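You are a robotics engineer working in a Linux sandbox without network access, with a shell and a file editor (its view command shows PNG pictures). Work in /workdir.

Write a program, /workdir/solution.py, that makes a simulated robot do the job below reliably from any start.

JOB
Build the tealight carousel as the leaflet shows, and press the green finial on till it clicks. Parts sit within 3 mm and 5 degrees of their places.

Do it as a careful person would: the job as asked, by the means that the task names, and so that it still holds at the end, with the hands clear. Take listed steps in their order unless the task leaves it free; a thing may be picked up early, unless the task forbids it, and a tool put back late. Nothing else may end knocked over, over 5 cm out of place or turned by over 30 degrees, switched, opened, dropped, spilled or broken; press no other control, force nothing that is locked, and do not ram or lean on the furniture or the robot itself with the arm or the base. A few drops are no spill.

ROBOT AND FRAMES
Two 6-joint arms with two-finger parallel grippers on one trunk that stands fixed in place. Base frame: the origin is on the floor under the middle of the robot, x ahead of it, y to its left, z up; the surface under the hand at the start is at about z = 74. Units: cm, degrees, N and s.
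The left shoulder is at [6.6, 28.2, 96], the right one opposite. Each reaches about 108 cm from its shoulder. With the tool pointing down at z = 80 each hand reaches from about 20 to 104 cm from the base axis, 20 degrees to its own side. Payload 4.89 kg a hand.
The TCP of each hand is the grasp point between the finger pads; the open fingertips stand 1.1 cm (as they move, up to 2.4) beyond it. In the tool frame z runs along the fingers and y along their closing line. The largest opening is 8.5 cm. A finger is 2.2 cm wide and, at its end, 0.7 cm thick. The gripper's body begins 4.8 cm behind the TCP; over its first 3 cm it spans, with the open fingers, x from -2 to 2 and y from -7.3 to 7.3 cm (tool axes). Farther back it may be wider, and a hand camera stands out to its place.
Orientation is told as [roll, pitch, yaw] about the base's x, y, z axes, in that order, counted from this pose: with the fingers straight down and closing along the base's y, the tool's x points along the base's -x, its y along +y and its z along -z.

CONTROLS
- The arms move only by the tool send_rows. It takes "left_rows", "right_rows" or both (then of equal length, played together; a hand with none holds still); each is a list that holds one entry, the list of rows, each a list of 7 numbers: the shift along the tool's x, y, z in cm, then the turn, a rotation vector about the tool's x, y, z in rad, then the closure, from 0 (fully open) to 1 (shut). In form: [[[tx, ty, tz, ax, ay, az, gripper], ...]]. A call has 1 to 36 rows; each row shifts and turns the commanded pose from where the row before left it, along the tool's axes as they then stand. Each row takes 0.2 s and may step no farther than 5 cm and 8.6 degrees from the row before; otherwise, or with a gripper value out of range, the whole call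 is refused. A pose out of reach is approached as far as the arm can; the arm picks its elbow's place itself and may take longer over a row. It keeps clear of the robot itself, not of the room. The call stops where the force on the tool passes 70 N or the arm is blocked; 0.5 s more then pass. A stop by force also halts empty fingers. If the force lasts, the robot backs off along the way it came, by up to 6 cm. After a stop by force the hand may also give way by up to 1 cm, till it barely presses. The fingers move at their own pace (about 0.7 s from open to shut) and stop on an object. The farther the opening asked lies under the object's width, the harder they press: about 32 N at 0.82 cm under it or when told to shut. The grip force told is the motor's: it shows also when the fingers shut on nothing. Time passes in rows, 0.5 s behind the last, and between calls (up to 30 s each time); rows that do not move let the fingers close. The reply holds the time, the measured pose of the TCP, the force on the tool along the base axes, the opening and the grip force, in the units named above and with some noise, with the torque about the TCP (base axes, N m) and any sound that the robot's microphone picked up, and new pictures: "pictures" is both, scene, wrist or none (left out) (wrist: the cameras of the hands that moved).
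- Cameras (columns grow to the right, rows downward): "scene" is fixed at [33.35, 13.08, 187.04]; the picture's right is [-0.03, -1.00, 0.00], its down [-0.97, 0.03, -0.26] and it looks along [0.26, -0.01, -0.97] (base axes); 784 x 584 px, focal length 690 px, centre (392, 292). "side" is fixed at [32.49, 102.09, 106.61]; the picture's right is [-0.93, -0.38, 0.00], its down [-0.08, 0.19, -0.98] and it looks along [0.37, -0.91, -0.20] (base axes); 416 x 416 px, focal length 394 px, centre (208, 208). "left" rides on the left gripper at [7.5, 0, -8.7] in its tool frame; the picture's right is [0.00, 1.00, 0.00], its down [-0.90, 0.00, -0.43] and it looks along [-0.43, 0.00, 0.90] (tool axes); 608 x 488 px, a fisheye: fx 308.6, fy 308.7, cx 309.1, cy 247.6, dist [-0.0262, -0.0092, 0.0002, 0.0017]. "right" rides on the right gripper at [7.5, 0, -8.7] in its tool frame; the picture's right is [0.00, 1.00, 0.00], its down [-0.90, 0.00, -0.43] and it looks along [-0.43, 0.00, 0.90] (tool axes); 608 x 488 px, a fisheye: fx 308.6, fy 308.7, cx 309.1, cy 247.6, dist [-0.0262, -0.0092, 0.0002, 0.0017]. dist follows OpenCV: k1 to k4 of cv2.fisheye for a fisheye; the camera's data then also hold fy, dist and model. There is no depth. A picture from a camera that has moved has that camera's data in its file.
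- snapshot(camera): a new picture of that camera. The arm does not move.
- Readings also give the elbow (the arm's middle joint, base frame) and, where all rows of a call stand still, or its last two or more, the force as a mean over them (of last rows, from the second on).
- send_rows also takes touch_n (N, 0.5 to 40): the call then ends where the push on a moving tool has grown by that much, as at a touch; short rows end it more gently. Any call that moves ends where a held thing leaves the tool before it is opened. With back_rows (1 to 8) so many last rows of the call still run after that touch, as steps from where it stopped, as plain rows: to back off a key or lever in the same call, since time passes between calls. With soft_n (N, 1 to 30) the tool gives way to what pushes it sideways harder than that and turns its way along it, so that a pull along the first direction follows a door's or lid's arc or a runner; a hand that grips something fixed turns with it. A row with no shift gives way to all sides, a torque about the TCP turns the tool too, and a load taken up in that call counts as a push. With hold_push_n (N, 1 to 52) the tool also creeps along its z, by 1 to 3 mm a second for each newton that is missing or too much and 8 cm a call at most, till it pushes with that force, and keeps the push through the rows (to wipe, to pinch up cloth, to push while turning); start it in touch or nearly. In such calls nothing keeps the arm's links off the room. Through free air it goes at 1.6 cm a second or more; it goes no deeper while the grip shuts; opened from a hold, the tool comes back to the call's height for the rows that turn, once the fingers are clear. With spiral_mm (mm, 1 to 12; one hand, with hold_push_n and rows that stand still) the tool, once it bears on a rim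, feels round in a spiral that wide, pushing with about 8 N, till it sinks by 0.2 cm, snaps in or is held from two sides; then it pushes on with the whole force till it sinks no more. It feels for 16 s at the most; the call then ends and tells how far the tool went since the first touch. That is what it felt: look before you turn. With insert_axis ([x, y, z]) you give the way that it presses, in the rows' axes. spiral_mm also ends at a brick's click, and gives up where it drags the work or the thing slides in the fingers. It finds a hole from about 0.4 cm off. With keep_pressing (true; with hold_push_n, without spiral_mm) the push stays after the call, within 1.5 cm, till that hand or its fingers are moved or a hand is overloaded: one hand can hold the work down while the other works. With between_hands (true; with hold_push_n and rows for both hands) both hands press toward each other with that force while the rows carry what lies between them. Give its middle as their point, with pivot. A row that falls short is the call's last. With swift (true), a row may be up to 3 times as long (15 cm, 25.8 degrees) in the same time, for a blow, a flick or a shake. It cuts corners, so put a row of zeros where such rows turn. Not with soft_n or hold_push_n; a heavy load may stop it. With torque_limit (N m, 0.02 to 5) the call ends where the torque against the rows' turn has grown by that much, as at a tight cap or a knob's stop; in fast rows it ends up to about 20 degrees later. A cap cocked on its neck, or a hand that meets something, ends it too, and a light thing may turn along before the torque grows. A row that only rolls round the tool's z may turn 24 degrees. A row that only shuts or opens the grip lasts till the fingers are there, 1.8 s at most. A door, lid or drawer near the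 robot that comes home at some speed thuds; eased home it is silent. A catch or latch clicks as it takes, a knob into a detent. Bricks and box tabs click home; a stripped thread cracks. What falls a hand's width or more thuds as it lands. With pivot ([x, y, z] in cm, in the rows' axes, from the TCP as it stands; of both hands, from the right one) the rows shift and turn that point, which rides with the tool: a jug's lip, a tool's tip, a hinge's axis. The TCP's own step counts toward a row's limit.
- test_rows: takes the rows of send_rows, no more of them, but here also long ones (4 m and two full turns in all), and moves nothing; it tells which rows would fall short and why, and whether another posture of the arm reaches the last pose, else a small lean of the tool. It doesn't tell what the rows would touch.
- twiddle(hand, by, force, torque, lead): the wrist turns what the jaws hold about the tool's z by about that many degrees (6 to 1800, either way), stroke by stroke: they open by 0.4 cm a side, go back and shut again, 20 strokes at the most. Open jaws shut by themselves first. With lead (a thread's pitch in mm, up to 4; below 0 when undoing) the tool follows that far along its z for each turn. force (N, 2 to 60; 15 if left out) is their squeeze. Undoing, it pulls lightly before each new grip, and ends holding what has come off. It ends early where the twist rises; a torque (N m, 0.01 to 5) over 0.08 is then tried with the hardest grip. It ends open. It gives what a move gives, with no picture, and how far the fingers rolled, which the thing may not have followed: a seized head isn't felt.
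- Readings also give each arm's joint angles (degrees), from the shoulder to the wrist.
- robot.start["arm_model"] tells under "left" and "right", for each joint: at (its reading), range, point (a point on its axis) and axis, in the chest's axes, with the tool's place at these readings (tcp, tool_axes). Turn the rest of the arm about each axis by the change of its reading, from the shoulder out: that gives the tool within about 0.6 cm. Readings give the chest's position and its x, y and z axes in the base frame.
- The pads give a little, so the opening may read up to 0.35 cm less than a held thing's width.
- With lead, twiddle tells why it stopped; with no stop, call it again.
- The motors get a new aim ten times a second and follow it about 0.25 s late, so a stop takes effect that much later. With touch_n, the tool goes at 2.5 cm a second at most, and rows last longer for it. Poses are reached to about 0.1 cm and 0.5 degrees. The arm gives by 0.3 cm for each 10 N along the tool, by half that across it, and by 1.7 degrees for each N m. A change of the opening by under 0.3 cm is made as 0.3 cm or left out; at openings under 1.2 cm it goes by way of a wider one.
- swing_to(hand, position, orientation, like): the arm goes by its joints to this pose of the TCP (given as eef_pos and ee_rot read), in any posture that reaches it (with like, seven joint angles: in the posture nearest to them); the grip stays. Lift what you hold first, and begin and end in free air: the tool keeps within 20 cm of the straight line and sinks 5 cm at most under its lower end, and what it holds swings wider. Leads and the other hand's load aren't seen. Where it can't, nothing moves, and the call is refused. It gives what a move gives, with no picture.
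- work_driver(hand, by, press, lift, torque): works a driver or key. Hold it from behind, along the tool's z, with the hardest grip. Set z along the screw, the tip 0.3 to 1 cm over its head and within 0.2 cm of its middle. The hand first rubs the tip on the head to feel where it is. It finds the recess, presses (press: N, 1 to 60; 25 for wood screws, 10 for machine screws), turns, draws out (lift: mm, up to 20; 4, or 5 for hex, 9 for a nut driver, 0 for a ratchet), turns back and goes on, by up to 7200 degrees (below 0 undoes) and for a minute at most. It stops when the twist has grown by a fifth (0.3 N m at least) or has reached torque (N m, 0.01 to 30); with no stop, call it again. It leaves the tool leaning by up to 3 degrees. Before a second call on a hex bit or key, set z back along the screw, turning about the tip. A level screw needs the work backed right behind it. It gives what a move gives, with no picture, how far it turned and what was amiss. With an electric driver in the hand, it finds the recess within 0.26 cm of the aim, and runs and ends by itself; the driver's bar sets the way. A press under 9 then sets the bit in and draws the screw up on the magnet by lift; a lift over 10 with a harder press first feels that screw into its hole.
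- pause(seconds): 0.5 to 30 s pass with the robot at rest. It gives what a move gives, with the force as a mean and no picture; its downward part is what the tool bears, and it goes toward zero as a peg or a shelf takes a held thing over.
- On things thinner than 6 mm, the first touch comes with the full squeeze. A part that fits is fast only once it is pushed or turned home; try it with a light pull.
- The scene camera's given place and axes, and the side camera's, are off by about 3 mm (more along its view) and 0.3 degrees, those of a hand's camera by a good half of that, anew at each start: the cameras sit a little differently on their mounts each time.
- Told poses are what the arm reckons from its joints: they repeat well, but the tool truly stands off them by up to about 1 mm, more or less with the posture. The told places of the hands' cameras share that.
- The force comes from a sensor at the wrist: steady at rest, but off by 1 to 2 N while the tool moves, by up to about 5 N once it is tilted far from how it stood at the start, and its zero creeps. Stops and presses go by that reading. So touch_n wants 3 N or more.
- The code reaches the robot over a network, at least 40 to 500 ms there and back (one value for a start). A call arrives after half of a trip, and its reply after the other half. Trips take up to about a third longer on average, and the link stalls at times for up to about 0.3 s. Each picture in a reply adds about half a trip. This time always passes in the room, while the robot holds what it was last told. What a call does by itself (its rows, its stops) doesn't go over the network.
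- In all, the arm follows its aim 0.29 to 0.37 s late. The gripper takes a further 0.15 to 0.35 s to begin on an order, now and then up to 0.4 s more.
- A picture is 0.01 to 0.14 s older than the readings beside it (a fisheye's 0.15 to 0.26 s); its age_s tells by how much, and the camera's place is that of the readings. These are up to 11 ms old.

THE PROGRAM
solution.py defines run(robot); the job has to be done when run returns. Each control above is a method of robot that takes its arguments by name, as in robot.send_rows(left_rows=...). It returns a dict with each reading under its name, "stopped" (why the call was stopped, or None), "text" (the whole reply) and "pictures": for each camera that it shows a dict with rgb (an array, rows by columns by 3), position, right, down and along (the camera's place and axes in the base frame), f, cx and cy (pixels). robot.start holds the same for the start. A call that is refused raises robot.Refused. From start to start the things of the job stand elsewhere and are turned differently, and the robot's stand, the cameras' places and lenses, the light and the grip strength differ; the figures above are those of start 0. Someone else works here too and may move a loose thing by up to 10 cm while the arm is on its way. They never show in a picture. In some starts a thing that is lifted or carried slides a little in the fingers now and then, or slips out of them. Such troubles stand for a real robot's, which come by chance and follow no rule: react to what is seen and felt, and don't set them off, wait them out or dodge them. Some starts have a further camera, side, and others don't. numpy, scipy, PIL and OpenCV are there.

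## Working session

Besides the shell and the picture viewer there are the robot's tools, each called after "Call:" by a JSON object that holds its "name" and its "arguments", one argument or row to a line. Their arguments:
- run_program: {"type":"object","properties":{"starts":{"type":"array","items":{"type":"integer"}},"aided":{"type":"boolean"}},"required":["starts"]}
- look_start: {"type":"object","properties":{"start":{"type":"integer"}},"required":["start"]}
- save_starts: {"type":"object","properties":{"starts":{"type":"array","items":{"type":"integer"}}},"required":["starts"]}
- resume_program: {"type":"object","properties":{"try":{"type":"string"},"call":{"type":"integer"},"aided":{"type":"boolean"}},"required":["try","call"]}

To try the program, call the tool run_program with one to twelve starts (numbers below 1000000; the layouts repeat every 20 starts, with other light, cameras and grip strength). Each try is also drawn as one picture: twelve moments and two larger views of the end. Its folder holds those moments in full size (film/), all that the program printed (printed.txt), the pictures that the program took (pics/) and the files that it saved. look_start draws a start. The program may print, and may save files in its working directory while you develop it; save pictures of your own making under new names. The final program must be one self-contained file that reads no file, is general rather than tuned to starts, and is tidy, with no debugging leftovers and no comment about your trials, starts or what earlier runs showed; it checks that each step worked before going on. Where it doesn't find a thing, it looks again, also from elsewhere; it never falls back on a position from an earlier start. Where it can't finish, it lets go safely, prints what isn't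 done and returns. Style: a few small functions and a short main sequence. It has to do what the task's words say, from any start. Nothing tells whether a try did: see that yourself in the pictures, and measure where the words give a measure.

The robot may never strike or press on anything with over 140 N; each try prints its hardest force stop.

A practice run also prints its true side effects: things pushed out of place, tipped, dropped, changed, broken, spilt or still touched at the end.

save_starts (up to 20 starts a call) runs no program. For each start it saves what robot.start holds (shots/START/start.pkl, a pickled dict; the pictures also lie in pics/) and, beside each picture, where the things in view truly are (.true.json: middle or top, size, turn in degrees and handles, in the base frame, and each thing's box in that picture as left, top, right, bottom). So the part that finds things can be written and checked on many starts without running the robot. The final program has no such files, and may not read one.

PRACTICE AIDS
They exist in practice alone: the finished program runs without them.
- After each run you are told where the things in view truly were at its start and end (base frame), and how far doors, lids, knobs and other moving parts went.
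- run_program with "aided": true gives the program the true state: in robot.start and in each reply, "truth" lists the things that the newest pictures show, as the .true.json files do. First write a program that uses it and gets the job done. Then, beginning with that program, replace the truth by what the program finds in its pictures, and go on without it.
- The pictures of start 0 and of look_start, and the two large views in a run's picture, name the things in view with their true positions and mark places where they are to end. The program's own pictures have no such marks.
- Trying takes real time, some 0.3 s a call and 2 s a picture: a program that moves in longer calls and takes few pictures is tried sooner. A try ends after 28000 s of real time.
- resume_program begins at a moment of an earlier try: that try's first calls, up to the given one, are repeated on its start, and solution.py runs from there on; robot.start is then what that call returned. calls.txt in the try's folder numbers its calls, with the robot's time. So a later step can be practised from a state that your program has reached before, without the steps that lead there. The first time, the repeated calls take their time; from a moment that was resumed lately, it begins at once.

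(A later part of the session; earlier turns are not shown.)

```bash
cd /workdir/dev; cat p6_hand.py; cat p7_plan.py | head -150
```

```text
from p5_find import *


# ---------------------------------------------------------------- the hands and what is known of the room

BALLS = {r: Shape([lathe((0.4, -0.92), (0.92, -0.4), (0.92, 0.4), (0.4, 0.92), sides=10) * r]) for r in set(BALL_RADII)}


def home(side):
    return shift(33, 58 * side, 106) @ DOWN


def arm_figures(side, tool, joints, gap):
    """The posed shapes of a gripper and of its arm."""
    balls = zip(BALL_RADII, arm_at(side, joints)[1][0])
    return [(shape, tool) for shape in gripper(round(max(gap, 0), 1))] + [(BALLS[radius], pose(at)) for radius, at in balls]


class Trouble(Exception):
    """A step that did not work, and is to be tried again from a new look."""


class Hand:
    """One arm. grip is the pose of the held thing in the tool's frame, and width its width between the pads.

    trail is its last route. whim is the share of chance in its plans; it grows with each failure, so that the
    next go differs.
    """

    def __init__(self, robot, name):
        self.robot, self.name, self.side = robot, name, SIDES[name]
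        self.held, self.grip, self.width, self.opening = None, None, None, OPEN
        self.camera, self.calibrations, self.whim, self.sounds = CAMERA, [], 0.0, ""
        self.trail = np.array([home(self.side)] * 2)
        self.read(robot.start)

    def read(self, reply):
        axes = Rotation.from_euler("xyz", reply[self.name + "_ee_rot"], degrees=True).as_matrix()
        self.tool = pose(reply[self.name + "_eef_pos"], axes) @ DOWN
        self.joints = np.delete(reply[self.name + "_joint angles"], 2)
        self.gap, self.force, self.reply = reply[self.name + "_finger_gap"], reply[self.name + "_force"], reply
        self.sounds += reply.get("text", "").partition("heard:")[2].partition("\n")[0]
        if self.held:
            self.held.pose = self.tool @ self.grip

    def rows(self, poses):
        """The argument that asks for a row to each of the poses."""
        way, closure = [self.tool, *poses], float(np.clip(1 - self.opening / OPEN, 0, 1))
        return {self.name + "_rows": [[[*map(float, untwist(inv(a) @ b)), closure] for a, b in zip(way, way[1:])]]}

    def can_follow(self, poses):
        """Whether the robot itself finds the way within reach and clear of its own body."""
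        try:
            return "fall short" not in self.robot.test_rows(**self.rows(poses[::-(len(poses) // 36 + 1)][::-1]))["text"]
        except self.robot.Refused:
            return False

    def follow(self, poses, pictures="none", **options):
        """Takes the tool through the poses, a row for each; False if it was stopped or fell short."""
        for first in range(0, len(poses), 36):
            way, gap = poses[first:first + 36], self.gap
            self.read(self.robot.send_rows(**self.rows(way), pictures=pictures, **options))
            if self.held and ("left the tool" in self.reply["text"] or self.gap < max(self.opening, 0) + 0.07 < gap - 0.07):
                part, self.held = self.held, None
                part.pose = shift(z=TABLE + 1 - part.middle[2]) @ part.pose
                raise Trouble(f"the {part.kind.name} slipped out of the {self.name} hand")
            if self.reply["stopped"] or not near(self.tool, way[-1], 1, 3):
                return False
        return True

    def feel(self, goal, step):
        """Moves toward the goal, unless it touches something first."""
        return self.follow(between(self.tool, goal, step), touch_n=4)

    def go(self, poses):
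        if not self.follow(poses):
            raise Trouble(f"the {self.name} hand did not get there: {self.reply['stopped'] or 'it fell short'}")

    def move(self, goal, step):
        self.go(between(self.tool, goal, step))

    def set_opening(self, opening):
        self.opening = min(opening, OPEN)
        self.follow([self.tool])

    def squeeze(self, kind, width):
        """Shuts on a part, lightly on a tealight's thin cup, and tells whether the fingers met it."""
        self.set_opening(width - (0.35 if kind is TEALIGHT else 0.9))
        return max(self.opening + 0.1, width - 0.4) < self.gap < width + 0.25 or self.gap < width < 0.3

    def hold(self, part, T, width):
        self.held, self.grip, self.width, part.pose = part, inv(self.tool) @ T, width, T

    def actual_grip(self):
        tool = inv(self.grip)
        final = self.width == self.held.kind.grips[0].width and tool[2, 2] < -0.6
        return Grip(tool, self.width, 0, final)

    def figures(self):
        return arm_figures(self.side, self.tool, self.joints, self.gap)

    def view(self, picture, screens=()):
        """A picture of the hand's camera. Open fingers in it tell how the camera sits on its mount."""
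        view = View(picture, self.tool @ self.camera, [], self)
        if self.gap > OPEN - 0.1 and len(self.calibrations) < 9:
            view.camera = self.tool @ CAMERA
            fit = refine([view], open_pads(), self.tool, view.camera, (0.2, 0.2, 0.3, 0.1, 0.1, 0.1), (), (12, 8, 5, 3, 2, 2))
            if fit.score > 0.6:
                self.calibrations.append(untwist(inv(CAMERA) @ inv(fit.pose) @ view.camera))
                self.camera = CAMERA @ twist(np.median(self.calibrations, 0))
        view.camera, view.screens = self.tool @ self.camera, self.figures()[:2] + list(screens)
        return view


class Cell:
    """The robot and the things around it."""

    def __init__(self, robot):
        self.robot, self.things, self.scene_error = robot, [], np.eye(4)
        self.hands = [Hand(robot, name) for name in SIDES]
        for hand in self.hands:
            hand.view(robot.start["pictures"][hand.name])
        first = self.overview(robot.start)
        self.wall, self.cloth = find_wall(first), find_cloth(first)

    @property
    def clicked(self):
        return any(sound in hand.sounds for hand in self.hands for sound in ("snap", "click"))

    def other(self, hand):
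        return self.hands[hand is self.hands[0]]

    def vary(self, whim):
        for hand in self.hands:
            hand.whim += whim

    def find(self, kind):
        return next((thing for thing in self.things if thing.kind is kind), None)

    def without(self, *left_out):
        return [thing for thing in self.things if thing not in left_out]

    def loose(self):
        return [thing for thing in self.things if not thing.host and all(thing is not hand.held for hand in self.hands)]

    def built(self, kind):
        return [thing for thing in self.things if thing.kind is kind and thing.host]

    def next_kind(self):
        return next((kind for kind in STEPS if len(self.built(kind)) < STOCK[kind]), None)

    def relocate(self, thing, T):
        """Notes a thing's new pose; what has been built onto it goes along."""
        change = T @ inv(thing.pose)
        for part in self.things:
            if part.stands_on(thing):
                part.pose = change @ part.pose

    def seats(self, kind):
        """The poses in which a part of this kind may still be put in."""
        host, poses = self.find(STEPS[kind].host), []
        for seat in host.pose @ np.array(STEPS[kind].seats) if host and (host.host or host.kind is BASE) else ():
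            if all(norm(part.pose[:3, 3] - seat[:3, 3]) > 0.9 for part in self.built(kind)):
                in_step = turn(Z, heading(self.find(BASE).pose) - heading(seat)) if kind.turned else np.eye(4)
                poses += list(seat @ in_step @ kind.spins[::2 if kind is HUB else 1])
        return np.reshape(poses, (-1, 4, 4))

    def settle(self, part):
        """Counts a part as built in if it sits in one of the free seats, and tells whether it does."""
        part.host = None
        for offset in inv(self.seats(part.kind)) @ part.pose:
            if norm(offset[:3, 3]) < 0.45 and angle(offset[:3, 2], Z) < 5.5 and (part.kind.turned or abs(heading(offset)) < 8):
                part.host, part.pose = self.find(STEPS[part.kind].host), shift(z=-offset[2, 3]) @ part.pose
                break
        return part.host is not None

    def look(self, hand):
        hand.follow([hand.tool] * 2, pictures="wrist")
        return hand.view(hand.reply["pictures"][hand.name], self.other(hand).figures())

    def overview(self, reply=None):
        picture = (reply or self.robot.snapshot(camera="scene"))["pictures"]["scene"]
        axes = Rotation.from_matrix(np.c_[picture["right"], picture["down"], picture["along"]]).as_matrix()
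        return View(picture, self.scene_error @ pose(picture["position"], axes), sum((hand.figures() for hand in self.hands), []))
from p6_hand import *


# ---------------------------------------------------------------- planning

Plan = namedtuple("Plan", "cost hand grip pose")
NO_PLAN = Plan(np.inf, None, None, None)
RELEASE, HOVER = 0.7, 4.5
SETTING_DOWN = 7.0
CHANCE = np.random.default_rng(0)


class Obstacles:
    """Points to keep clear of, over a floor on which the base may stand."""

    def __init__(self, points, floor=-np.inf, base=None):
        self.tree, self.floor, self.base = cKDTree(points, leafsize=64, compact_nodes=False, balanced_tree=False), floor, base

    def distance(self, points, limit):
        on_base = self.base is not None and norm(points[..., :2] - self.base.middle[:2]) < 9.5
        return np.minimum(self.tree.query(points, distance_upper_bound=limit)[0], points[..., 2] - self.floor - 1.8 * on_base)


def arm_points(figures):
    return [apply(T, shape.surface(1.5 if shape in BALLS.values() else 0.6)) for shape, T in figures]


@functools.cache
def parked_arm(side):
    return Obstacles(np.vstack(arm_points(arm_figures(side, home(side), joints_for(side, home(side)), OPEN))))


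def obstacles(cell, left_out=None, hands=()):
    """The room, the things but the one left out, and the arms of these hands."""
    clouds = [KEEP_OFF.surface(1.2), WALL.surface(1.2) + (cell.wall - 1.2) * X, cell.cloth]
    clouds += [apply(thing.pose, thing.kind.shape.surface(np.clip(thing.kind.shape.radius / 25, 0.25, 1)))
               for thing in cell.without(left_out)]
    clouds += [points for hand in hands for points in arm_points(hand.figures())]
    return Obstacles(np.vstack(clouds), TABLE, cell.find(BASE))


@functools.cache
def gripper_points(gap):
    """Points on the gripper, each with the room that it is to be left."""
    clouds = [shape.surface(pitch) for shape, pitch in zip(gripper(gap), (0.45, 1.3, 1.3))]
    return np.vstack(clouds), np.repeat((0.15, 0.8, 0.9), [len(points) for points in clouds])


def clearance(around, tools, gap, side=None, cargo=np.zeros((0, 3))):
    """For each tool pose: the spare room round the gripper, its cargo and, if a side is given, that arm."""
    points, margins = gripper_points(round(max(gap, 0), 1))
    groups = [(around, apply(tools, np.vstack([points, cargo])), np.r_[margins, np.zeros(len(cargo))])]
    if side:
        balls = arm_at(side, np.nan_to_num(joints_for(side, tools)))[1]
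        groups += [(around, balls, BALL_RADII + 0.5), (parked_arm(-side), balls, BALL_RADII + 4)]
    room = np.full(len(tools), 3.0)
    for around, points, margins in groups:
        room = np.minimum(room, (around.distance(points, 3 + margins.max()) - margins).min(1))
    return room


def crowding(room):
    """The cost of so little spare room."""
    return np.inf if room < 0 else 3 * max(0, 0.8 - room) ** 2 + 0.1 * (3 - room)


def backed(tool, *distances):
    return np.array([tool @ shift(z=-distance) for distance in distances])


def raised(tool, *heights):
    return np.array([shift(z=height) @ tool for height in heights])


def strain(hand, ways):
    """For each way (a few tool poses): a cost for the wrist's travel and the arm's stretch; inf if out of reach."""
    joints = joints_for(hand.side, ways).reshape(len(ways), -1, 6)
    travel = np.abs(joints[:, 0] - hand.joints) @ (0.006, 0, 0, 0.002, 0.002, 0.003)
    near_limits = np.maximum(0, np.maximum(LIMITS[:, 0] + 22 - joints, joints - LIMITS[:, 1] + 22)).sum(2).max(1)
    reachable = np.isfinite(joints).all((1, 2)) & (np.ptp(joints[..., 5], axis=1) < 90)
    return np.where(reachable, travel + near_limits / 15 + hand.whim * CHANCE.random(len(ways)), np.inf)


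def cheapest(costs, complete, patience):
    """The best plan: complete(index) makes the plan of one option, which costs at least costs[index].

    Once there is a plan, the search ends after so many options in a row that are no better.
    """
    best, idle = NO_PLAN, 0
    for index in np.argsort(costs):
        if costs[index] + 0.2 >= best.cost or idle > patience:
            break
        plan = complete(index)
        best, idle = (plan, 0) if plan.cost < best.cost else (best, idle + (best.cost < np.inf))
    return best


def plan_placing(cell, around, hand, kind, grip, chosen=None):
    """The seat at which this hand best puts in a part that it holds by this grip, or the one chosen before."""
    seats, depth = cell.seats(kind), STEPS[kind].depth
    if not len(seats):
        return NO_PLAN
    ways = np.array([raised(seat @ grip.tool, min(depth / 4, 0.4), depth / 2, depth + 1, depth + 5) for seat in seats])
    costs = strain(hand, ways)
    if chosen is not None:
        costs += 2 * np.abs(seats - chosen).sum((1, 2)).clip(0, 2)

    def complete(index):
        room = clearance(around, ways[index], grip.width + RELEASE, hand.side)
        return Plan(costs[index] + (crowding(room[2]) if room.min() > -0.1 else np.inf), hand, grip, seats[index])

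    return cheapest(costs, complete, 6)


def plan_meeting(cell, around, giver, first, second):
    """Where the part is best held for two grips at once: low over the table, and away from the carousel."""
    left, right = (first, second)[::giver.side]
    up, across = -unit(left.tool[:3, 2] + right.tool[:3, 2]), unit(right.tool[:3, 2] - left.tool[:3, 2])
    level = inv(pose((first.tool[:3, 3] + second.tool[:3, 3]) / 2, np.c_[np.cross(across, up), across, up]))
    options = np.array(list(itertools.product(cell.wall - np.array([57, 49, 41]), (-20, -10, 0, 10, 20), (83, 88, 96, 104), (0, -25))))
    poses = np.array([pose(option[:3]) @ turn(Y, option[3]) @ level for option in options])
    costs = (options[:, 2] - 83) / 12 + np.abs(options[:, 3]) / 80
    costs += np.maximum(0, 24 - norm(options[:, :2] - cell.find(BASE).middle[:2])) / 10
    sides = [(hand, grip, poses[:, None] @ backed(grip.tool, 0, HOVER)) for hand, grip in ((giver, first), (cell.other(giver), second))]
    costs += sum(strain(hand, ways) for hand, _, ways in sides) / 2

    def complete(index):
        room = min(clearance(around, ways[index], grip.width + grip.spare, hand.side).min() for hand, grip, ways in sides)
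        return Plan(costs[index] + crowding(room - 2), cell.other(giver), second, poses[index])

    return cheapest(costs, complete, 6)


def plan_handover(cell, around, giver, kind, first, placing):
    """The grip by which the other hand best takes a part over to put it in, and the part's pose for that."""
    seconds = [(number, grip._replace(tool=spin @ grip.tool)) for number, grip in enumerate(kind.grips) if grip.final
               for spin in kind.spins[::2]]
    apart = np.array([angle(first.tool[:3, 2], grip.tool[:3, 2]) for _, grip in seconds])
    costs = np.where(np.abs(apart - 92) < 45, [grip.cost for _, grip in seconds] + ((apart - 85) / 50) ** 2, np.inf)
    holding = Obstacles(np.vstack([apply(tool, gripper_points(round(first.width + extra, 1))[0]) for extra, tool in
                                   zip((0, RELEASE, RELEASE), backed(first.tool, 0, 0, 2))]))

    def complete(index):
        number, second = seconds[index]
        cost = costs[index] + placing(cell.other(giver), number)
        if cost < np.inf:
            cost += crowding(clearance(holding, backed(second.tool, 0, 1.5, 4), second.width + second.spare).min())
        meeting = plan_meeting(cell, around, giver, first, second) if cost < np.inf else NO_PLAN
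        return meeting._replace(cost=cost + meeting.cost / 4)
```

```bash
cd /workdir/dev; cat p7_plan.py | tail -n +151
```

```text
    return cheapest(costs, complete, 3)


def placing_costs(cell, around, kind):
    """What it costs a hand to put a part in by each of its kind's grips, worked out when first asked for."""
    return functools.cache(lambda hand, number: plan_placing(cell, around, hand, kind, kind.grips[number]).cost)


def plan_pick(cell, part):
    """The hand and the grip to pick a part up with, so that it can be put in, if need be by the other hand."""
    kind, around = part.kind, obstacles(cell, part)
    level = turn(Z, np.degrees(np.arctan2(part.pose[2, 1], part.pose[2, 0])) * kind.turned * (abs(part.pose[2, 2]) < 0.97))
    options = [(hand, number, grip._replace(tool=level @ spin @ grip.tool)) for number, grip in enumerate(kind.grips)
               for spin in kind.spins for hand in cell.hands if (part.pose @ level @ spin @ grip.tool)[2, 2] < -0.45]
    tools = part.pose @ np.array([grip.tool for _, _, grip in options])
    ways = np.concatenate([tools[:, None] @ backed(np.eye(4), 0, 1, 2.5, HOVER), (shift(z=4) @ tools)[:, None]], 1)
    costs = (angle(tools[:, :3, 2], -Z) / 45) ** 2 + [grip.cost + 2.5 * (not grip.final) for _, _, grip in options]
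    costs += np.where([hand is cell.hands[0] for hand, _, _ in options], *[strain(hand, ways) for hand in cell.hands])
    placing = placing_costs(cell, around, kind)

    @functools.cache
    def onward(hand, number):
        grip = kind.grips[number]
        if grip.final and placing(hand, number) < np.inf:
            return placing(hand, number)
        return 2.5 * grip.final + min(plan_handover(cell, around, hand, kind, grip, placing).cost, SETTING_DOWN)

    def complete(index):
        hand, number, grip = options[index]
        room = clearance(around, ways[index, :1], grip.width)[0]
        for spare, penalty in ((grip.spare, 0), (0.6, 3)) if room > 0 else ():
            cost = penalty + crowding(room) + crowding(clearance(around, ways[index], grip.width + spare, hand.side).min())
            if cost < np.inf:
                return Plan(costs[index] + cost + onward(hand, number), hand, grip._replace(spare=spare), part.pose)
        return NO_PLAN

    return cheapest(costs + 0.5, complete, 60 if kind.turned else 12)


def plan_setting_down(cell, around, hand, grip):
    """A free spot within easy reach, and a way for the held part to rest there."""
    kind = hand.held.kind
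    rests = [rest for rest in kind.rests if apply(rest, kind.shape.corners)[:, 2].min() < 0.5]
    rests = np.array([rest @ spin for rest in rests[::3] for spin in kind.spins if (rest @ spin @ grip.tool)[2, 2] < -0.45]
                     + [rest @ spin for rest in rests if abs(rest[2, 2]) > 0.99 for spin in kind.spins])
    spots = box(cell.wall - np.arange(33, 60, 4), range(-28, 33, 4), [TABLE])
    roomy = np.minimum(around.tree.query(spots + Z)[0], 13) - np.abs(spots[:, 1]) / 20
    roomy += np.minimum(norm(spots - cell.find(BASE).pose[:3, 3]), 22)
    poses = np.concatenate([pose(spot) @ rests for spot in spots[np.argsort(-roomy)[:3]]])
    ways = np.array([raised(T @ grip.tool, 0.1, 2, 5) for T in poses])
    costs = strain(hand, ways) + (angle(ways[:, 0, :3, 2], -Z) / 45) ** 2 + np.repeat((0, 0.2, 0.4), len(rests))
    costs += 5 * (poses[:, 2, 2] < -0.5)

    def complete(index):
        room = clearance(around, ways[index], grip.width + RELEASE, hand.side).min()
        return Plan(costs[index] + crowding(room + 0.1), hand, grip, poses[index])

    return cheapest(costs, complete, 6)


def plan_view(cell, point, distance, sights, screens):
    """An empty hand and a tool pose whose camera shows the point past the screens, from about one of the sights."""
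    around = obstacles(cell, hands=[hand for hand in cell.hands if hand.held])
    leans = [np.eye(4)] + [turn(axis, tilt) for axis in circle(1, 0, 8) for tilt in (20, 40, 60)]
    tools = np.array([pose(point) @ lean @ turn(Z, yaw) @ DOWN @ shift(z=-distance - extra)
                      for lean in leans for yaw in range(0, 360, 30) for extra in (0, 5)])
    eyes, hands = (tools @ CAMERA)[:, :3, 3] - point, [hand for hand in cell.hands if not hand.held]
    costs = (angle(eyes[:, None], sights).min(1) / 30) ** 2 + (angle(tools[:, :3, 2], -Z) / 50) ** 2 + norm(eyes) / 15
    for thing, grow in itertools.product(screens, (0, 0.8)):
        costs += 2 * thing.kind.shape.hides(apply(inv(thing.pose), point + eyes), apply(inv(thing.pose), point + Z), grow)
    costs = np.concatenate([costs + strain(hand, tools[:, None]) for hand in hands])

    def complete(index):
        hand, tool = hands[index // len(tools)], tools[index % len(tools)]
        return Plan(costs[index] + crowding(clearance(around, tool[None], OPEN, hand.side)[0] - 1.5), hand, None, tool)

    return cheapest(costs, complete, 12)


def plan_pressing(cell, top):
    """A hand and a tool pose that set the shut fingertips on a point, as upright as can be."""
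    around, tools = obstacles(cell), []
    for yaw, tilt in itertools.product(range(0, 360, 30), TILTS):
        lowest = np.array([0.7 * np.sign(tilt), 0, fingertip(0)])
        tools.append(pose(top) @ turn(Z, yaw) @ DOWN @ turn(Y, -tilt) @ pose(-lowest))
    ways = np.array([raised(tool, 0.5, 3, -2) for tool in tools])
    costs = np.concatenate([(angle(ways[:, 0, :3, 2], -Z) / 15) ** 2 + strain(hand, ways) for hand in cell.hands])

    def complete(index):
        hand, number = cell.hands[index // len(tools)], index % len(tools)
        return Plan(costs[index] + crowding(clearance(around, ways[number, :2], 0, hand.side).min()), hand, None, tools[number])

    return cheapest(costs, complete, 6)


def rows_along(side, waypoints):
    """Tool poses a row apart on the way through these joint angles, slower near both ends."""
    fine = np.vstack([np.linspace(a, b, 60) for a, b in zip(waypoints, waypoints[1:])])
    tools = arm_at(side, fine)[0]
    turns = Rotation.from_matrix(tools[:-1, :3, :3].swapaxes(1, 2) @ tools[1:, :3, :3]).magnitude()
    progress = np.r_[0, np.cumsum(np.maximum(norm(np.diff(tools[:, :3, 3], axis=0)) / 3.5, np.degrees(turns) / 6.5))]
    speeds = np.minimum(1, 0.4 * np.minimum(np.arange(1, int(progress[-1]) + 4), np.arange(int(progress[-1]) + 3, 0, -1)))
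    marks = np.r_[0, np.cumsum(speeds)] * progress[-1] / speeds.sum()
    return arm_at(side, np.stack([np.interp(marks, progress, column) for column in fine.T], 1))[0]


def detours(hand, goal):
    """Joint angles from the tool to the goal: straight on, then by ever higher ways, then by ways drawn by chance."""
    def joints_near(tool, joints, otherwise):
        found = joints_for(hand.side, tool)[0]
        return found if np.abs(found - joints).max() < 70 else otherwise

    start, end = hand.joints, joints_for(hand.side, goal)[0]
    yield start, end
    bends = [(0 * Z, 0 * Z), (-10 * Z, 0 * Z)] + [(0 * Z, swerve) for swerve in circle(12, 0, 4) if hand.held]
    plain = [(rise, back, back, swerve) for rise in (0, 3, 6, 10, 16, 24, 34) for back, swerve in bends]
    drawn = [(CHANCE.uniform(-10, 30), *CHANCE.normal([-5 * Z, -5 * Z, 0 * Z], [[5], [5], [12]])) for _ in range(120)]
    for rise, *retreats, swerve in plain + drawn:
        vias, top = [], max(hand.tool[2, 3], goal[2, 3]) + rise
        for joints, tool in zip((start, end), (hand.tool @ pose(retreats[0]), goal @ pose(retreats[1]))):
            behind, lift = joints_near(tool, joints, joints), max(0, top - tool[2, 3])
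            vias.append([behind, joints_near(shift(z=lift) @ tool, behind, behind - lift * np.array([0, 1, 0, 1, 0, 0]))])
        middle = (vias[0][1] + vias[1][1]) / 2
        middle = joints_near(pose(swerve) @ arm_at(hand.side, middle)[0][0], middle, middle)
        yield np.clip([start, *vias[0], middle, *vias[1][::-1], end], *LIMITS.T)


def routes(cell, hand, goal):
    """Tool poses to the goal: first ways with ample room, which may shrink toward the ends, then tighter ones."""
    around, tight = obstacles(cell, hand.held, [cell.other(hand)]), []
    cargo = apply(hand.grip, hand.held.kind.shape.surface(0.6)) if hand.held else np.zeros((0, 3))
    retrace = [hand.trail[::-1]] * int(near(hand.tool, hand.trail[-1], 0.5, 2) and near(goal, hand.trail[0], 0.5, 2))
    for number, tools in enumerate(itertools.chain(retrace, (rows_along(hand.side, way) for way in detours(hand, goal)))):
        room = clearance(around, tools, hand.width if hand.held else hand.opening, hand.side, cargo)
        room[:7] = np.minimum(room[:7], clearance(around, tools[:7], hand.gap))
        caution = min(1, (42 / (number + 1)) ** 1.5)
        needed = np.min([room[end] + 0.15 * caution * norm(tools[:, :3, 3] - tools[end, :3, 3]) for end in (0, -1)], 0)
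        if np.all(room > np.minimum(needed, 0.8 + 1.7 * caution) - 0.2):
            yield tools
        elif np.all(room > np.minimum(needed, 0.3) - 0.2):
            tight.append((np.exp(-room).sum(), number, tools))
    yield from (tools for _, _, tools in sorted(tight))


def plan_route(cell, hand, goal):
    if np.isnan(joints_for(hand.side, goal)).any():
        raise Trouble(f"the {hand.name} hand does not reach its goal")
    for tools in routes(cell, hand, goal):
        if hand.can_follow([*tools[1:-1], goal]):
            hand.trail = tools
            return [*(hand.tool @ inv(tools[0]) @ tools[1:2]), *tools[2:-1], goal]
    raise Trouble(f"the {hand.name} hand has no free way")
```

```bash
cd /workdir/dev; cat p8_job.py
```

```text
from p7_plan import *
from dbg import log


# ---------------------------------------------------------------- moving and looking

def travel(cell, hand, goal):
    hand.go(between(hand.tool, goal, 1.0) if near(hand.tool, goal, 1.5, 6) else plan_route(cell, hand, goal))


def park(cell, *hands):
    for hand in hands:
        if not hand.held and not near(hand.tool, home(hand.side), 2, 20):
            travel(cell, hand, home(hand.side))


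def look_at(cell, point, distance, sights=(Z,), screens=()):
    plan = plan_view(cell, point, distance, np.array(sights), screens)
    if not plan.hand:
        raise Trouble("no hand gets a view")
    park(cell, cell.other(plan.hand))
    plan.hand.opening = OPEN
    travel(cell, plan.hand, plan.pose)
    return cell.look(plan.hand)


def try_look(cell, *aim):
    """A list with the view that look_at gives, or an empty one if no hand gets there."""
    try:
        return [look_at(cell, *aim)]
    except Trouble:
        log("noview", None, *cell.hands)
        return []


def sights_of(thing):
    """From where a thing is best seen. Only one end, seen aslant, tells which way up a mast or a tealight is."""
    axis = thing.pose[:3, 2]
    return [Z] if thing.kind not in (MAST, TEALIGHT) else circle(1, 1.8, 12) if abs(axis[2]) > 0.5 else [Z + axis, Z - axis]


def locate(cell, thing, distance=11.0):
    """Finds a thing from close by, looking from two sides if it does not simply rest on the table."""
    kind, others = thing.kind, [other for other in cell.things if not other.stands_on(thing) and other.kind is not LEAFLET]
    views, poses = try_look(cell, thing.middle, distance, sights_of(thing), others), resting_poses(kind, thing.middle, others)
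    if not views:
        return False
    if kind in STEPS:
        poses += [seat for seat in cell.seats(kind) if norm(apply(seat, kind.shape.middle) - thing.middle) < 3]
    fit = identify(views, kind, poses, 3, others)
    log("locate", views[0], fit, kind)
    if fit.score < (0.65 if kind is MAST else 0.75) and kind in STEPS:
        aside = [sight for sight in circle(1, 1.1, 12) if angle(sight, views[0].eye - thing.middle) > 35]
        views += try_look(cell, thing.middle, distance, aside, others)
    if len(views) == 2:
        point = likeliest_point(views, kind, others, thing.middle)
        fit = identify(views, kind, tumbled_poses(kind, point), kind.shape.radius, others)
        log("tumbled", views, fit, kind)
        if fit.score < 0.65:
            fit = best([Fit(fit.score - 0.1, fit.pose), find_by_edges(views, kind, point, others)])
            log("edges", views, fit, kind)
    if fit.score < (0.5 if kind in STEPS else 0.6):
        return False
    cell.relocate(thing, turned_like(kind, by_wick(views, kind, fit.pose), thing.pose))
    log("wick", None, kind is TEALIGHT and (by_wick.log, round(thing.pose[2, 2], 1))) if kind is TEALIGHT else 0
    for other in cell.loose():
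        if other.kind is not LEAFLET and 0 < norm(other.middle - thing.middle) < other.kind.shape.radius + 11:
            fit = judge(views, other.kind, other.pose, pose(other.middle), (0.5, 0.5, 0.04, 0.5, 0.5, 3),
                        cell.without(other), (10, 7, 4, 3, 2))
            if fit.score > 0.65:
                cell.relocate(other, fit.pose)
    return True


def turned_like(kind, T, before):
    """Of the poses that look like T, the one nearest to the pose before."""
    if kind not in SYMMETRY or min(T[2, 2], before[2, 2]) < 0.9:
        return T
    return T @ turn(Z, heading(before) - heading(T) - wrap(heading(before) - heading(T), SYMMETRY[kind]))


def survey(cell):
    """Checks the loose things in the fixed camera's picture, and searches it for those that have moved."""
    def moved():
        return [thing for thing in cell.loose() if not still_there(view, thing, cell.without(thing))]

    view = cell.overview()
    if len(cell.things) == sum(STOCK.values()) and not moved():
        return
    park(cell, *cell.hands)
    view, base = cell.overview(), cell.find(BASE)
    gone = moved()
    if not base:
        cell.wall, cell.cloth = find_wall(view), np.vstack([cell.cloth, find_cloth(view)])
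    log("moved", None, [(thing.kind.name, thing.middle.round(1)) for thing in gone])
    cell.things = cell.without(*gone)
    for kind, count in STOCK.items():
        earlier = [thing for thing in gone if thing.kind is kind]
        others = [thing for thing in cell.things if not any(thing.stands_on(old) for old in earlier)]
        found = search(view, kind, count - sum(thing.kind is kind for thing in cell.things), others)
        cell.things += found + earlier[len(found):]
        if kind is BASE and earlier and found:
            cell.things[-1] = base
            cell.relocate(base, turned_like(BASE, found[0].pose, base.pose))
    log("survey", view, cell.things)
    if not cell.find(BASE):
        raise Trouble("the base is not in sight")
    if base in (None, *gone):
        seen = cell.find(BASE).middle
        if locate(cell, cell.find(BASE), 14) and not base:
            cell.scene_error = pose(cell.find(BASE).middle - seen)
            for thing in cell.without(cell.find(BASE)):
                thing.pose = cell.scene_error @ thing.pose


def sightings(cell, kind):
    """Where loose parts of a kind seem to be: in the fixed camera's pictures, then in a hand's, all over the table."""
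    for _ in range(3):
        survey(cell)
        loose = [thing for thing in cell.loose() if thing.kind is kind]
        yield from sorted(loose, key=lambda thing: 50 * thing.tries + norm(thing.middle - cell.find(BASE).middle))[:1]
    spots = box(range(34, 95, 18), range(-40, 60, 22), [TABLE])
    for spot in spots[np.argsort(norm(spots - cell.find(BASE).middle))]:
        for view in try_look(cell, spot, 16):
            for part in search(view, kind, 1, cell.things):
                cell.things.append(part)
                yield part


def seek(cell, kind):
    for part in sightings(cell, kind):
        if locate(cell, part):
            return part
        cell.things.remove(part)
        cell.vary(0.4)
    raise Trouble(f"no loose {kind.name} is in sight")


def measure(cell, view, thing, sideways, height, tilt):
    """Refines the pose of a thing that is where it is thought to be, with so much doubt, unless it is hidden."""
    def refined(poses):
        return best(judge([view], kind, T, pose(T[:3, 3]), (sideways, sideways, height, tilt, tilt, spin), others) for T in poses)

    kind, others = thing.kind, cell.without(thing)
    spin = 3 if kind is not HUB else 8 if len(cell.built(VANE)) < 6 else 0.1  # Only open holes show the hub's turn.
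    if len(view.outline(kind.shape, thing.pose, others)[0]) < 40:
        return
    fit = refined(thing.pose @ turn(Z, yaw) for yaw in ((0, -2, 2) if kind is BASE else [0]))
    if fit.score < 0.72:
        poses = [thing.pose @ turn(Z, yaw) for yaw in (range(-24, 25, 6) if kind in SYMMETRY and spin > 1 else [0])]
        other = refined(guess.pose for guess in match(view, view.evidence(kind, others), kind.marks, poses, 1.5))
        fit = other if other.score > fit.score + 0.05 else fit
    log("measure", view, fit, thing.kind, thing.pose)
    if fit.score < 0.5:
        raise Trouble(f"the {kind.name} is not where it was")
    cell.relocate(thing, fit.pose)


def check_seating(cell, view, part, height, tilt):
    part.host = None
    measure(cell, view, part, 0.1, height, tilt)
    if not cell.settle(part):
        raise Trouble(f"the {part.kind.name} does not sit right")


def measure_held(cell, views, hand):
    part = hand.held
    fit = find_grip(views, hand, cell.without(part))
    log("held", views, fit, part.kind, part.pose, hand.tool)
    if fit.score < 0.45:
        raise Trouble(f"the {part.kind.name} does not show in the fingers")
    hand.hold(part, by_wick(views, part.kind, fit.pose), hand.width)
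    log("wick", None, by_wick.log, round(part.pose[2, 2], 1)) if part.kind is TEALIGHT else 0


def look_from_beside(cell, hand, host):
    """The other hand's view of a held part, if it gets one, brought into line with the host under that part."""
    views = try_look(cell, hand.held.pose[:3, 3], 9, [side * hand.tool[:3, 1] + 0.7 * Z for side in (1, -1)])
    for view in views:
        fit = refine([view], *host.figure, pose(host.middle), (0.12, 0.12, 0.12, 0.01, 0.01, 0.01), cell.without(host))
        log("side", view, fit, host.kind, host.pose)
        if fit.score > 0.5:
            view.camera = host.pose @ inv(fit.pose) @ view.camera
    return views


# ---------------------------------------------------------------- handling

def pick(cell, part):
    part.tries += 1
    _, hand, grip, _ = plan = plan_pick(cell, part)
    if not hand:
        raise Trouble(f"the {part.kind.name} cannot be reached")
    log("pick", None, plan)
    park(cell, cell.other(hand))
    hand.opening = min(grip.width + grip.spare, OPEN)
    travel(cell, hand, part.pose @ grip.tool @ shift(z=-HOVER))
    measure(cell, cell.look(hand), part, 0.5, 0.03, 0.3)
    take(hand, part, grip)
    hand.move(shift(z=4) @ hand.tool, 0.6)
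    return hand


def take(hand, part, grip):
    """Closes in on a part from just behind its grip, feeling the way, and shuts the fingers on it."""
    goal = part.pose @ grip.tool
    hand.move(goal @ shift(z=-HOVER + 1), 1.0)
    if not (hand.feel(goal, 0.4) or norm(hand.tool[:3, 3] - goal[:3, 3]) < 0.3) or not hand.squeeze(part.kind, grip.width):
        log("missed", None, hand)
        hand.set_opening(grip.width + grip.spare)
        hand.move(hand.tool @ shift(z=-HOVER), 1.0)
        raise Trouble(f"the {hand.name} hand did not get hold of the {part.kind.name}")
    log("taken", None, hand, goal)
    hand.hold(part, hand.tool @ inv(grip.tool), grip.width)


def let_go(hand, retreat):
    hand.held = None
    hand.set_opening(max(hand.width + RELEASE, 1.4))
    hand.move(retreat, 0.8)


def hand_over(cell, giver, plan):
    """Passes the part on, unless it has slid so far that the hands would meet."""
    part, taker = giver.held, plan.hand
    park(cell, taker)
    travel(cell, giver, plan.pose @ inv(giver.grip))
    view = cell.look(giver)
    taker.opening = min(plan.grip.width + plan.grip.spare, OPEN)
    travel(cell, taker, part.pose @ plan.grip.tool @ shift(z=-HOVER))
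    measure_held(cell, [view, cell.look(taker)], giver)
    tools = backed(part.pose @ plan.grip.tool, 0, 1.5, 3.5)
    if strain(taker, tools[None]) < np.inf and clearance(obstacles(cell, part, [giver]), tools, taker.opening).min() > -0.1:
        take(taker, part, plan.grip)
        let_go(giver, giver.tool @ shift(z=-HOVER))
        park(cell, giver)


def lower(hand):
    """Lowers the held part till it rests on something, and lets go."""
    height = apply(hand.held.pose, hand.held.kind.shape.corners)[:, 2].min() - TABLE
    hand.feel(shift(z=0.05 - height) @ hand.tool, 0.25)
    log("down", None, hand)
    let_go(hand, shift(z=HOVER) @ hand.tool)


def set_down(cell, hand):
    park(cell, cell.other(hand))
    plan = plan_setting_down(cell, obstacles(cell, hand.held), hand, hand.actual_grip())
    if not plan.hand:
        raise Trouble(f"there is no room to set the {hand.held.kind.name} down")
    travel(cell, hand, shift(z=3) @ plan.pose @ inv(hand.grip))
    lower(hand)


def under_rotor(cell, part):
    return norm((part.middle - cell.find(BASE).middle)[:2]) < 17.5 and part.tries < 5


def uncover(cell, part):
    """Takes the mast and the tealights off again, nearest first, till a part that fell among them can be laid out."""
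    tops = cell.built(TEALIGHT) + cell.built(MAST) * (not cell.built(SPINDLE))
    for top in sorted(tops, key=lambda top: norm((top.middle - part.middle)[:2])):
        top.host = None
        set_down(cell, pick(cell, top))
        if plan_pick(cell, part).hand:
            break
    set_down(cell, pick(cell, part))


def line_up(cell, hand):
    """Brings the held part over its seat and returns that seat, or None if the grip does not suit any.

    The host is measured from a little aside, where the part hides nothing, and again from just above.
    """
    part, step = hand.held, STEPS[hand.held.kind]
    host, seat, around = cell.find(step.host), None, obstacles(cell, hand.held)
    for height, aside in ((3.5, 4.5), (1.5, 0)):
        seat = plan_placing(cell, around, hand, part.kind, hand.actual_grip(), seat).pose
        if seat is None:
            return None
        over = seat @ shift(z=step.depth + height) @ inv(hand.grip)
        tools = np.array([pose(-share * aside * unit(over[:3, 0] * (1, 1, 0))) @ over for share in (1, 0.6, 0.3)])
        free = (clearance(around, tools, hand.width, hand.side) > 0.5) & (strain(hand, tools[:, None]) < np.inf)
        travel(cell, hand, [*tools[free], over][0])
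        view = cell.look(hand)
        measure(cell, view, cell.find(BASE), 0.3, 0.03, 0.05)
        if host.kind is not BASE:
            measure(cell, view, host, 0.1, 0.03, 0.3)
        around = obstacles(cell, part)
    measure_held(cell, [view, *look_from_beside(cell, hand, host)], hand)
    park(cell, cell.other(hand))
    return plan_placing(cell, around, hand, part.kind, hand.actual_grip(), seat).pose


def square_rotor(cell, hand):
    """Turns the hub by the vane in it till it stands to the rings as in the leaflet; returns that turn."""
    hub = cell.find(HUB)
    drift = wrap(heading(hub.pose) - heading(cell.find(BASE).pose), 30)
    change = hub.pose @ turn(Z, -drift * (abs(drift) > 2)) @ inv(hub.pose)
    hand.move(change @ hand.tool, 0.2)
    cell.relocate(hub, change @ hub.pose)
    return change


def put_in(cell, hand):
    """Lowers the held part into its seat and lets go, unless it stops short; tells whether it is in."""
    part, step = hand.held, STEPS[hand.held.kind]
    park(cell, cell.other(hand))
    seat = line_up(cell, hand)
    if seat is None:
        return False

    def tool_at(height):
        return seat @ shift(z=height) @ inv(hand.grip)

    travel(cell, hand, tool_at(step.depth + 1))
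    hand.move(tool_at(step.depth + 0.35), 0.1)
    if hand.feel(tool_at(max(step.depth - 0.5, 0)), 0.08):
        hand.feel(tool_at(-0.5), 0.2)
    log("in", None, hand, inv(seat) @ part.pose)
    if (inv(seat) @ part.pose)[2, 3] > step.slack:
        hand.move(tool_at(step.depth + 2), 0.5)
        hand.whim += 0.3
        return False
    if part.kind is VANE:
        seat = square_rotor(cell, hand) @ seat
    let_go(hand, shift(z=HOVER) @ hand.tool)
    part.pose = seat
    check_seating(cell, cell.look(hand), part, 0.1, 1)
    log("seated", None, inv(seat) @ part.pose)
    return True


def install(cell, kind):
    """One go at one part: it is picked up, passed on or laid out anew as need be, and put in."""
    log("install", None, kind.name, len(cell.built(kind)))
    for _ in range(7):
        hand = next((hand for hand in cell.hands if hand.held), None)
        if not hand:
            part = seek(cell, kind)
            if cell.settle(part):
                return
            if under_rotor(cell, part) and not cell.built(VANE) and not plan_pick(cell, part).hand:
                return uncover(cell, part)
            hand = pick(cell, part)
        around, grip = obstacles(cell, hand.held), hand.actual_grip()
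        if grip.final and plan_placing(cell, around, hand, kind, grip).hand:
            if put_in(cell, hand):
                return
            continue
        plan = plan_handover(cell, around, hand, kind, grip, placing_costs(cell, around, kind))
        log("handover", None, plan)
        if plan.cost < SETTING_DOWN + 1:
            hand_over(cell, hand, plan)
        else:
            set_down(cell, hand)
    raise Trouble(f"no good grip on the {kind.name}")


def press(cell, finial):
    """Presses the finial straight down with the shut fingertips, harder step by step, till it clicks."""
    _, hand, _, tool = plan_pressing(cell, apply(finial.pose, 3.4 * Z))
    if not hand:
        raise Trouble("no hand reaches the finial's top")
    park(cell, cell.other(hand))
    hand.opening = 0
    travel(cell, hand, shift(z=3) @ tool)
    hand.move(shift(z=0.8) @ tool, 0.4)
    idle = hand.force[2]
    hand.feel(shift(z=-0.6) @ tool, 0.1)
    down = 0.2 * unit(-Z - tool[2, 2] * tool[:3, 2])  # The arm gives twice as much along the tool as across it.
    for steps in range(1, 21):
        hand.follow([pose(down) @ hand.tool])
        log("press", None, hand, inv(tool) @ hand.tool, cell.clicked)
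        if cell.clicked or hand.reply["stopped"] or hand.force[2] - idle > 54:
            break
    hand.follow(between(hand.tool, pose(-steps * down) @ hand.tool, 0.4))
    hand.move(shift(z=3) @ tool, 0.6)
    log("pressed", None, hand, [h.sounds for h in cell.hands])
    if not cell.clicked:
        raise Trouble("the finial did not click")


def inspect(cell):
    """Looks the carousel over from above; a part that is not in its place counts as loose again."""
    parts = [part for kind in STEPS for part in cell.built(kind)]
    if not parts:
        return
    view = look_at(cell, np.r_[cell.find(BASE).middle[:2], parts[-1].middle[2]], 12)
    measure(cell, view, cell.find(BASE), 0.3, 0.03, 0.05)
    if vanes := cell.built(VANE):
        hub = cell.find(HUB)
        cell.relocate(hub, hub.pose @ turn(Z, find_turn(view, hub, vanes, cell.without(*vanes))))
    for part in parts:
        shown = [len(view.outline(*part.figure, others)[0]) for others in (cell.without(part), ())]
        if shown[0] > 0.6 * shown[1] and not (part.kind is FINIAL and cell.clicked):
            check_seating(cell, view, part, 0.02, 0.2)


def empty_hands(cell):
    for hand in cell.hands:
        if hand.held:
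            set_down(cell, hand)


# ---------------------------------------------------------------- the job

def build(cell):
    """Takes stock of what is done, and does the rest in the leaflet's order."""
    survey(cell)
    empty_hands(cell)
    inspect(cell)
    while kind := cell.next_kind():
        if kind is VANE and cell.find(FINIAL) in cell.loose() and under_rotor(cell, cell.find(FINIAL)):
            set_down(cell, pick(cell, seek(cell, FINIAL)))
        else:
            install(cell, kind)
        for hand in cell.hands:
            hand.whim = 0.0
    if not cell.clicked:
        press(cell, cell.find(FINIAL))
    inspect(cell)


def withdraw(cell):
    try:
        empty_hands(cell)
    finally:
        for hand in cell.hands:
            if hand.held:
                lower(hand)
    park(cell, *cell.hands)


def persist(cell, work, tries):
    """Takes the work up again after each trouble, till there have been so many with no part put in between."""
    failures = Counter()
    while max(failures.values(), default=0) < tries:
        try:
            return work(cell)
        except Exception as trouble:
            import traceback; isinstance(trouble, (Trouble, cell.robot.Refused)) or print(traceback.format_exc()[-300:])  # DEBUG
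            print(f"Trouble: {trouble}.")
            log("TROUBLE", None, trouble, *cell.hands)
            failures[sum(thing.host is not None for thing in cell.things)] += 1
            cell.vary(0.4)


def run(robot):
    cell = Cell(robot)
    persist(cell, build, 10)
    persist(cell, withdraw, 4)
    undone = [f"{STOCK[kind] - len(cell.built(kind))} x {kind.name}" for kind in STEPS if len(cell.built(kind)) < STOCK[kind]]
    undone += ["the finial's click"] * (not cell.clicked)
    print("Not done: " + ", ".join(undone) if undone else "The carousel is built, and the finial has clicked on.")
```

```bash
cd /workdir/dev; cat ld.py dbg.py ov.py t36.py; python ov.py 25_275 5 10 15 18 890 928 843 925
```

```text
"""load a logged view with its cell"""
from p7_plan import *
import pickle, glob
np.set_printoptions(precision=2,suppress=True,linewidth=200)
K={k.name:k for k in STOCK}
def load(run,s,n):
    d=pickle.load(open(f'/workdir/runs/{run:03d}_start{s}'+f'/ov/{n:03d}.pkl','rb'))
    cell=Cell.__new__(Cell); cell.scene_error=np.eye(4); cell.wall=d.get('wall',99.6); cell.cloth=d.get('cloth',np.zeros((0,3)))
    cell.things=[Thing(K[k],T) for k,T,_ in d['things']]
    for t,(_,_,h) in zip(cell.things,d['things']): t.host=None if h is None else cell.things[h]
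    cell.hands=[]
    for name,tool,gap,joints,grip,width,held in d['hands']:
        h=Hand.__new__(Hand); h.name,h.side,h.tool,h.gap,h.joints,h.grip,h.width=name,SIDES[name],tool,gap,joints,grip,width
        h.held=None if held is None else cell.things[held]; h.opening=gap; h.whim=0; h.trail=np.array([np.eye(4)]*2); cell.hands.append(h)
    hand=next((h for h in cell.hands if h.name==d['hand']),None)
    screens=hand.figures()[:2]+cell.other(hand).figures() if hand else sum((h.figures() for h in cell.hands),[])
    cell.first=[View(l,c,cell.other(hand).figures()[:2],cell.other(hand)) for l,c,_,_ in d.get('first',[])]
    return cell,View(d['lens'],d['camera'],screens,hand),hand
"""debug log: compact lines into log.txt, overlay crops into ov/, views into views/"""
from p7_plan import *
import os, pickle, time
np.set_printoptions(precision=2,suppress=True,linewidth=200)
N=[0]; T0=time.process_time()
def six(T): v=untwist(T); v[3:]=np.degrees(v[3:]); return ' '.join(f'{x:.2f}' for x in v[:3])+' | '+' '.join(f'{x:.1f}' for x in v[3:])
def where(T): return f'({T[0,3]:.2f} {T[1,3]:.2f} {T[2,3]:.2f}) yaw {heading(T):.1f} tilt {angle(T[:3,2],Z):.1f}'
def crop(view,shape,T,label):
    c=view.project(apply(T,shape.middle)); half=int(np.clip(1.5*shape.radius*view.scale(apply(T,shape.middle)),50,240)); k=400/(2*half)
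    im=cv2.warpAffine(view.lens['rgb'],np.c_[k*np.eye(2),200-k*c],(400,400),flags=cv2.INTER_CUBIC)
    for p in view.outline(shape,T,[])[1]: cv2.circle(im,tuple(int(x) for x in np.round((p-c)*k+200)),1,(0,0,255),-1)
    cv2.putText(im,label,(3,14),0,.5,(255,0,0),1); return im
def log(tag,view,*a):
    views=view if isinstance(view,list) else [view]; view=views[-1]
    N[0]+=1; n=N[0]; os.makedirs('ov',exist_ok=True); t=f'{n} {tag}'
    for x in a:
        if isinstance(x,Hand): t+=f" {x.name} t={x.reply['clock']} gap {x.gap} f {x.reply[x.name+'_finger_force']} F {x.reply[x.name+'_force']}"+(f" STOP {x.reply['stopped'][11:].replace('the force on the tool changed by as much','touch')[:26]}" if x.reply['stopped'] else '')+(f' at {x.tool[:3,3].round(0)}' if tag=='TROUBLE' else '')+''.join(' '+l for l in x.reply.get('text','').split('\n') if l.startswith('heard'))
    if tag=='survey':
        im=cv2.resize(view.lens['rgb'],None,fx=2,fy=2)
        for th in a[0]:
            for p in view.outline(th.kind.shape,th.pose,[])[1]: cv2.circle(im,(int(2*p[0]+1),int(2*p[1]+1)),0,(0,0,255),-1)
        cv2.imwrite(f'ov/{n:03d}.png',im[...,::-1]); t+=' '+str({k.name[:3]:sum(th.kind is k for th in a[0]) for k in STOCK if sum(th.kind is k for th in a[0])!=STOCK[k]})
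    elif a and isinstance(a[0],Fit):
        fit,kind=a[:2]; t+=f' {kind.name} {fit.score:.2f} '
        if tag=='held': t+='d '+six(inv(a[3]@shift(z=1.3))@fit.pose@inv(a[2])@a[3]@shift(z=1.3))
        elif tag!='neighbour' or fit.score>.65: t+=where(fit.pose)+(f' d {apply(fit.pose,kind.shape.middle)-apply(a[2],kind.shape.middle)}' if len(a)>2 else '')
        if view: cv2.imwrite(f'ov/{n:03d}.png',np.hstack([crop(v,kind.shape,fit.pose,t[:45]) for v in views])[...,::-1])
    elif a and isinstance(a[0],Plan):
        p=a[0]; t+=f' {p.cost:.1f}'+(f' {p.hand.name} w {p.grip.width} final {p.grip.final} tilt {angle((p.pose@p.grip.tool)[:3,2],-Z):.0f} in-part {angle(p.grip.tool[:3,2],-Z):.0f} at {p.pose[:3,3].round(0)}' if p.hand else '')
    elif tag in ('taken','rim'): t+=' err '+six(inv(a[1])@a[0].tool)
    else: t+=' '+' '.join(six(x) if isinstance(x,np.ndarray) and x.shape==(4,4) else '' if isinstance(x,Hand) else str(x) for x in a)
    if tag=='install':
        import sys; cell=sys._getframe(1).f_locals.get('cell'); t+=f' t={max(h.reply["clock"] for h in cell.hands)}'
        pickle.dump(dict(wall=cell.wall,cloth=cell.cloth,err=cell.scene_error,hands=[(h.camera,h.calibrations,h.opening,h.grip,h.width,h.held and cell.things.index(h.held)) for h in cell.hands],
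            things=[(th.kind.name,th.pose,cell.things.index(th.host) if th.host in cell.things else None) for th in cell.things]),open(f'ov/{n:03d}.state','wb'))
    if view is not None:
        import sys; cell=sys._getframe(1).f_locals.get('cell')
        pickle.dump(dict(first=[(v.lens,v.camera,v.hand.name,[(None if s in BALLS.values() else 1,T) for s,T in v.screens]) for v in views[:-1]],wall=cell.wall,cloth=cell.cloth,lens={k:v for k,v in view.lens.items()},camera=view.camera,hand=view.hand and view.hand.name,
            hands=[(h.name,h.tool,h.gap,h.joints,h.grip,h.width,h.held and cell.things.index(h.held)) for h in cell.hands],
            things=[(th.kind.name,th.pose,cell.things.index(th.host) if th.host in cell.things else None) for th in cell.things]),open(f'ov/{n:03d}.pkl','wb'))
    with open('log.txt','a') as f: f.write(t+'\n')
import sys,cv2,numpy as np,glob
from vw import grid
ims=[]
for a in sys.argv[1:]:
    if '_' in a: r,s=a.split('_'); run=f'/workdir/runs/{int(r):03d}_start{s}'
    else: ims.append(cv2.imread(f'{run}/ov/{int(a):03d}.png'))
ims=[i for i in ims if i is not None]
cv2.imwrite('/workdir/v/ov.png',grid(tiles:=[i[:,k:k+400] if i.shape[0]==400 else i for i in ims for k in range(0,i.shape[1] if i.shape[0]==400 else 1,400)],min(4,len(tiles))))
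import pickle,glob,numpy as np,collections,re,sys
for run in sorted(glob.glob('../runs/025_*')+glob.glob('../runs/024_*')):
    G=collections.defaultdict(list)
    for f in sorted(glob.glob(run+'/ov/*.pkl'))[:200:4]:
        d=pickle.load(open(f,'rb')); G[d['hand']].append((d['lens']['rgb'].min(2)>250).mean())
    w=[float(x) for l in open(run+'/log.txt') if ' wick ' in l for x in re.findall(r'\d\.\d*',l.split(']')[0])]
    if max(max(v) for v in G.values())>.04: print(run[8:],{k:np.round(np.percentile(v,[0,50,100]),2).tolist() for k,v in G.items()},'wick',np.round(np.percentile(w,[0,25,50]),2))
S=collections.defaultdict(list)
for l in open('../runs/025_start275/log.txt'):
    w=l.split()
    if w[1] in ('locate','measure','held','side'):
        d=pickle.load(open(f'../runs/025_start275/ov/{int(w[0]):03d}.pkl','rb')); S[w[1],w[2],d['hand']].append((float(w[3]),int(w[0])))
for k,v in sorted(S.items()): print(*k,len(v),np.round(np.percentile([x for x,_ in v],[10,50,90]),2),[n for _,n in v[:4]])
```

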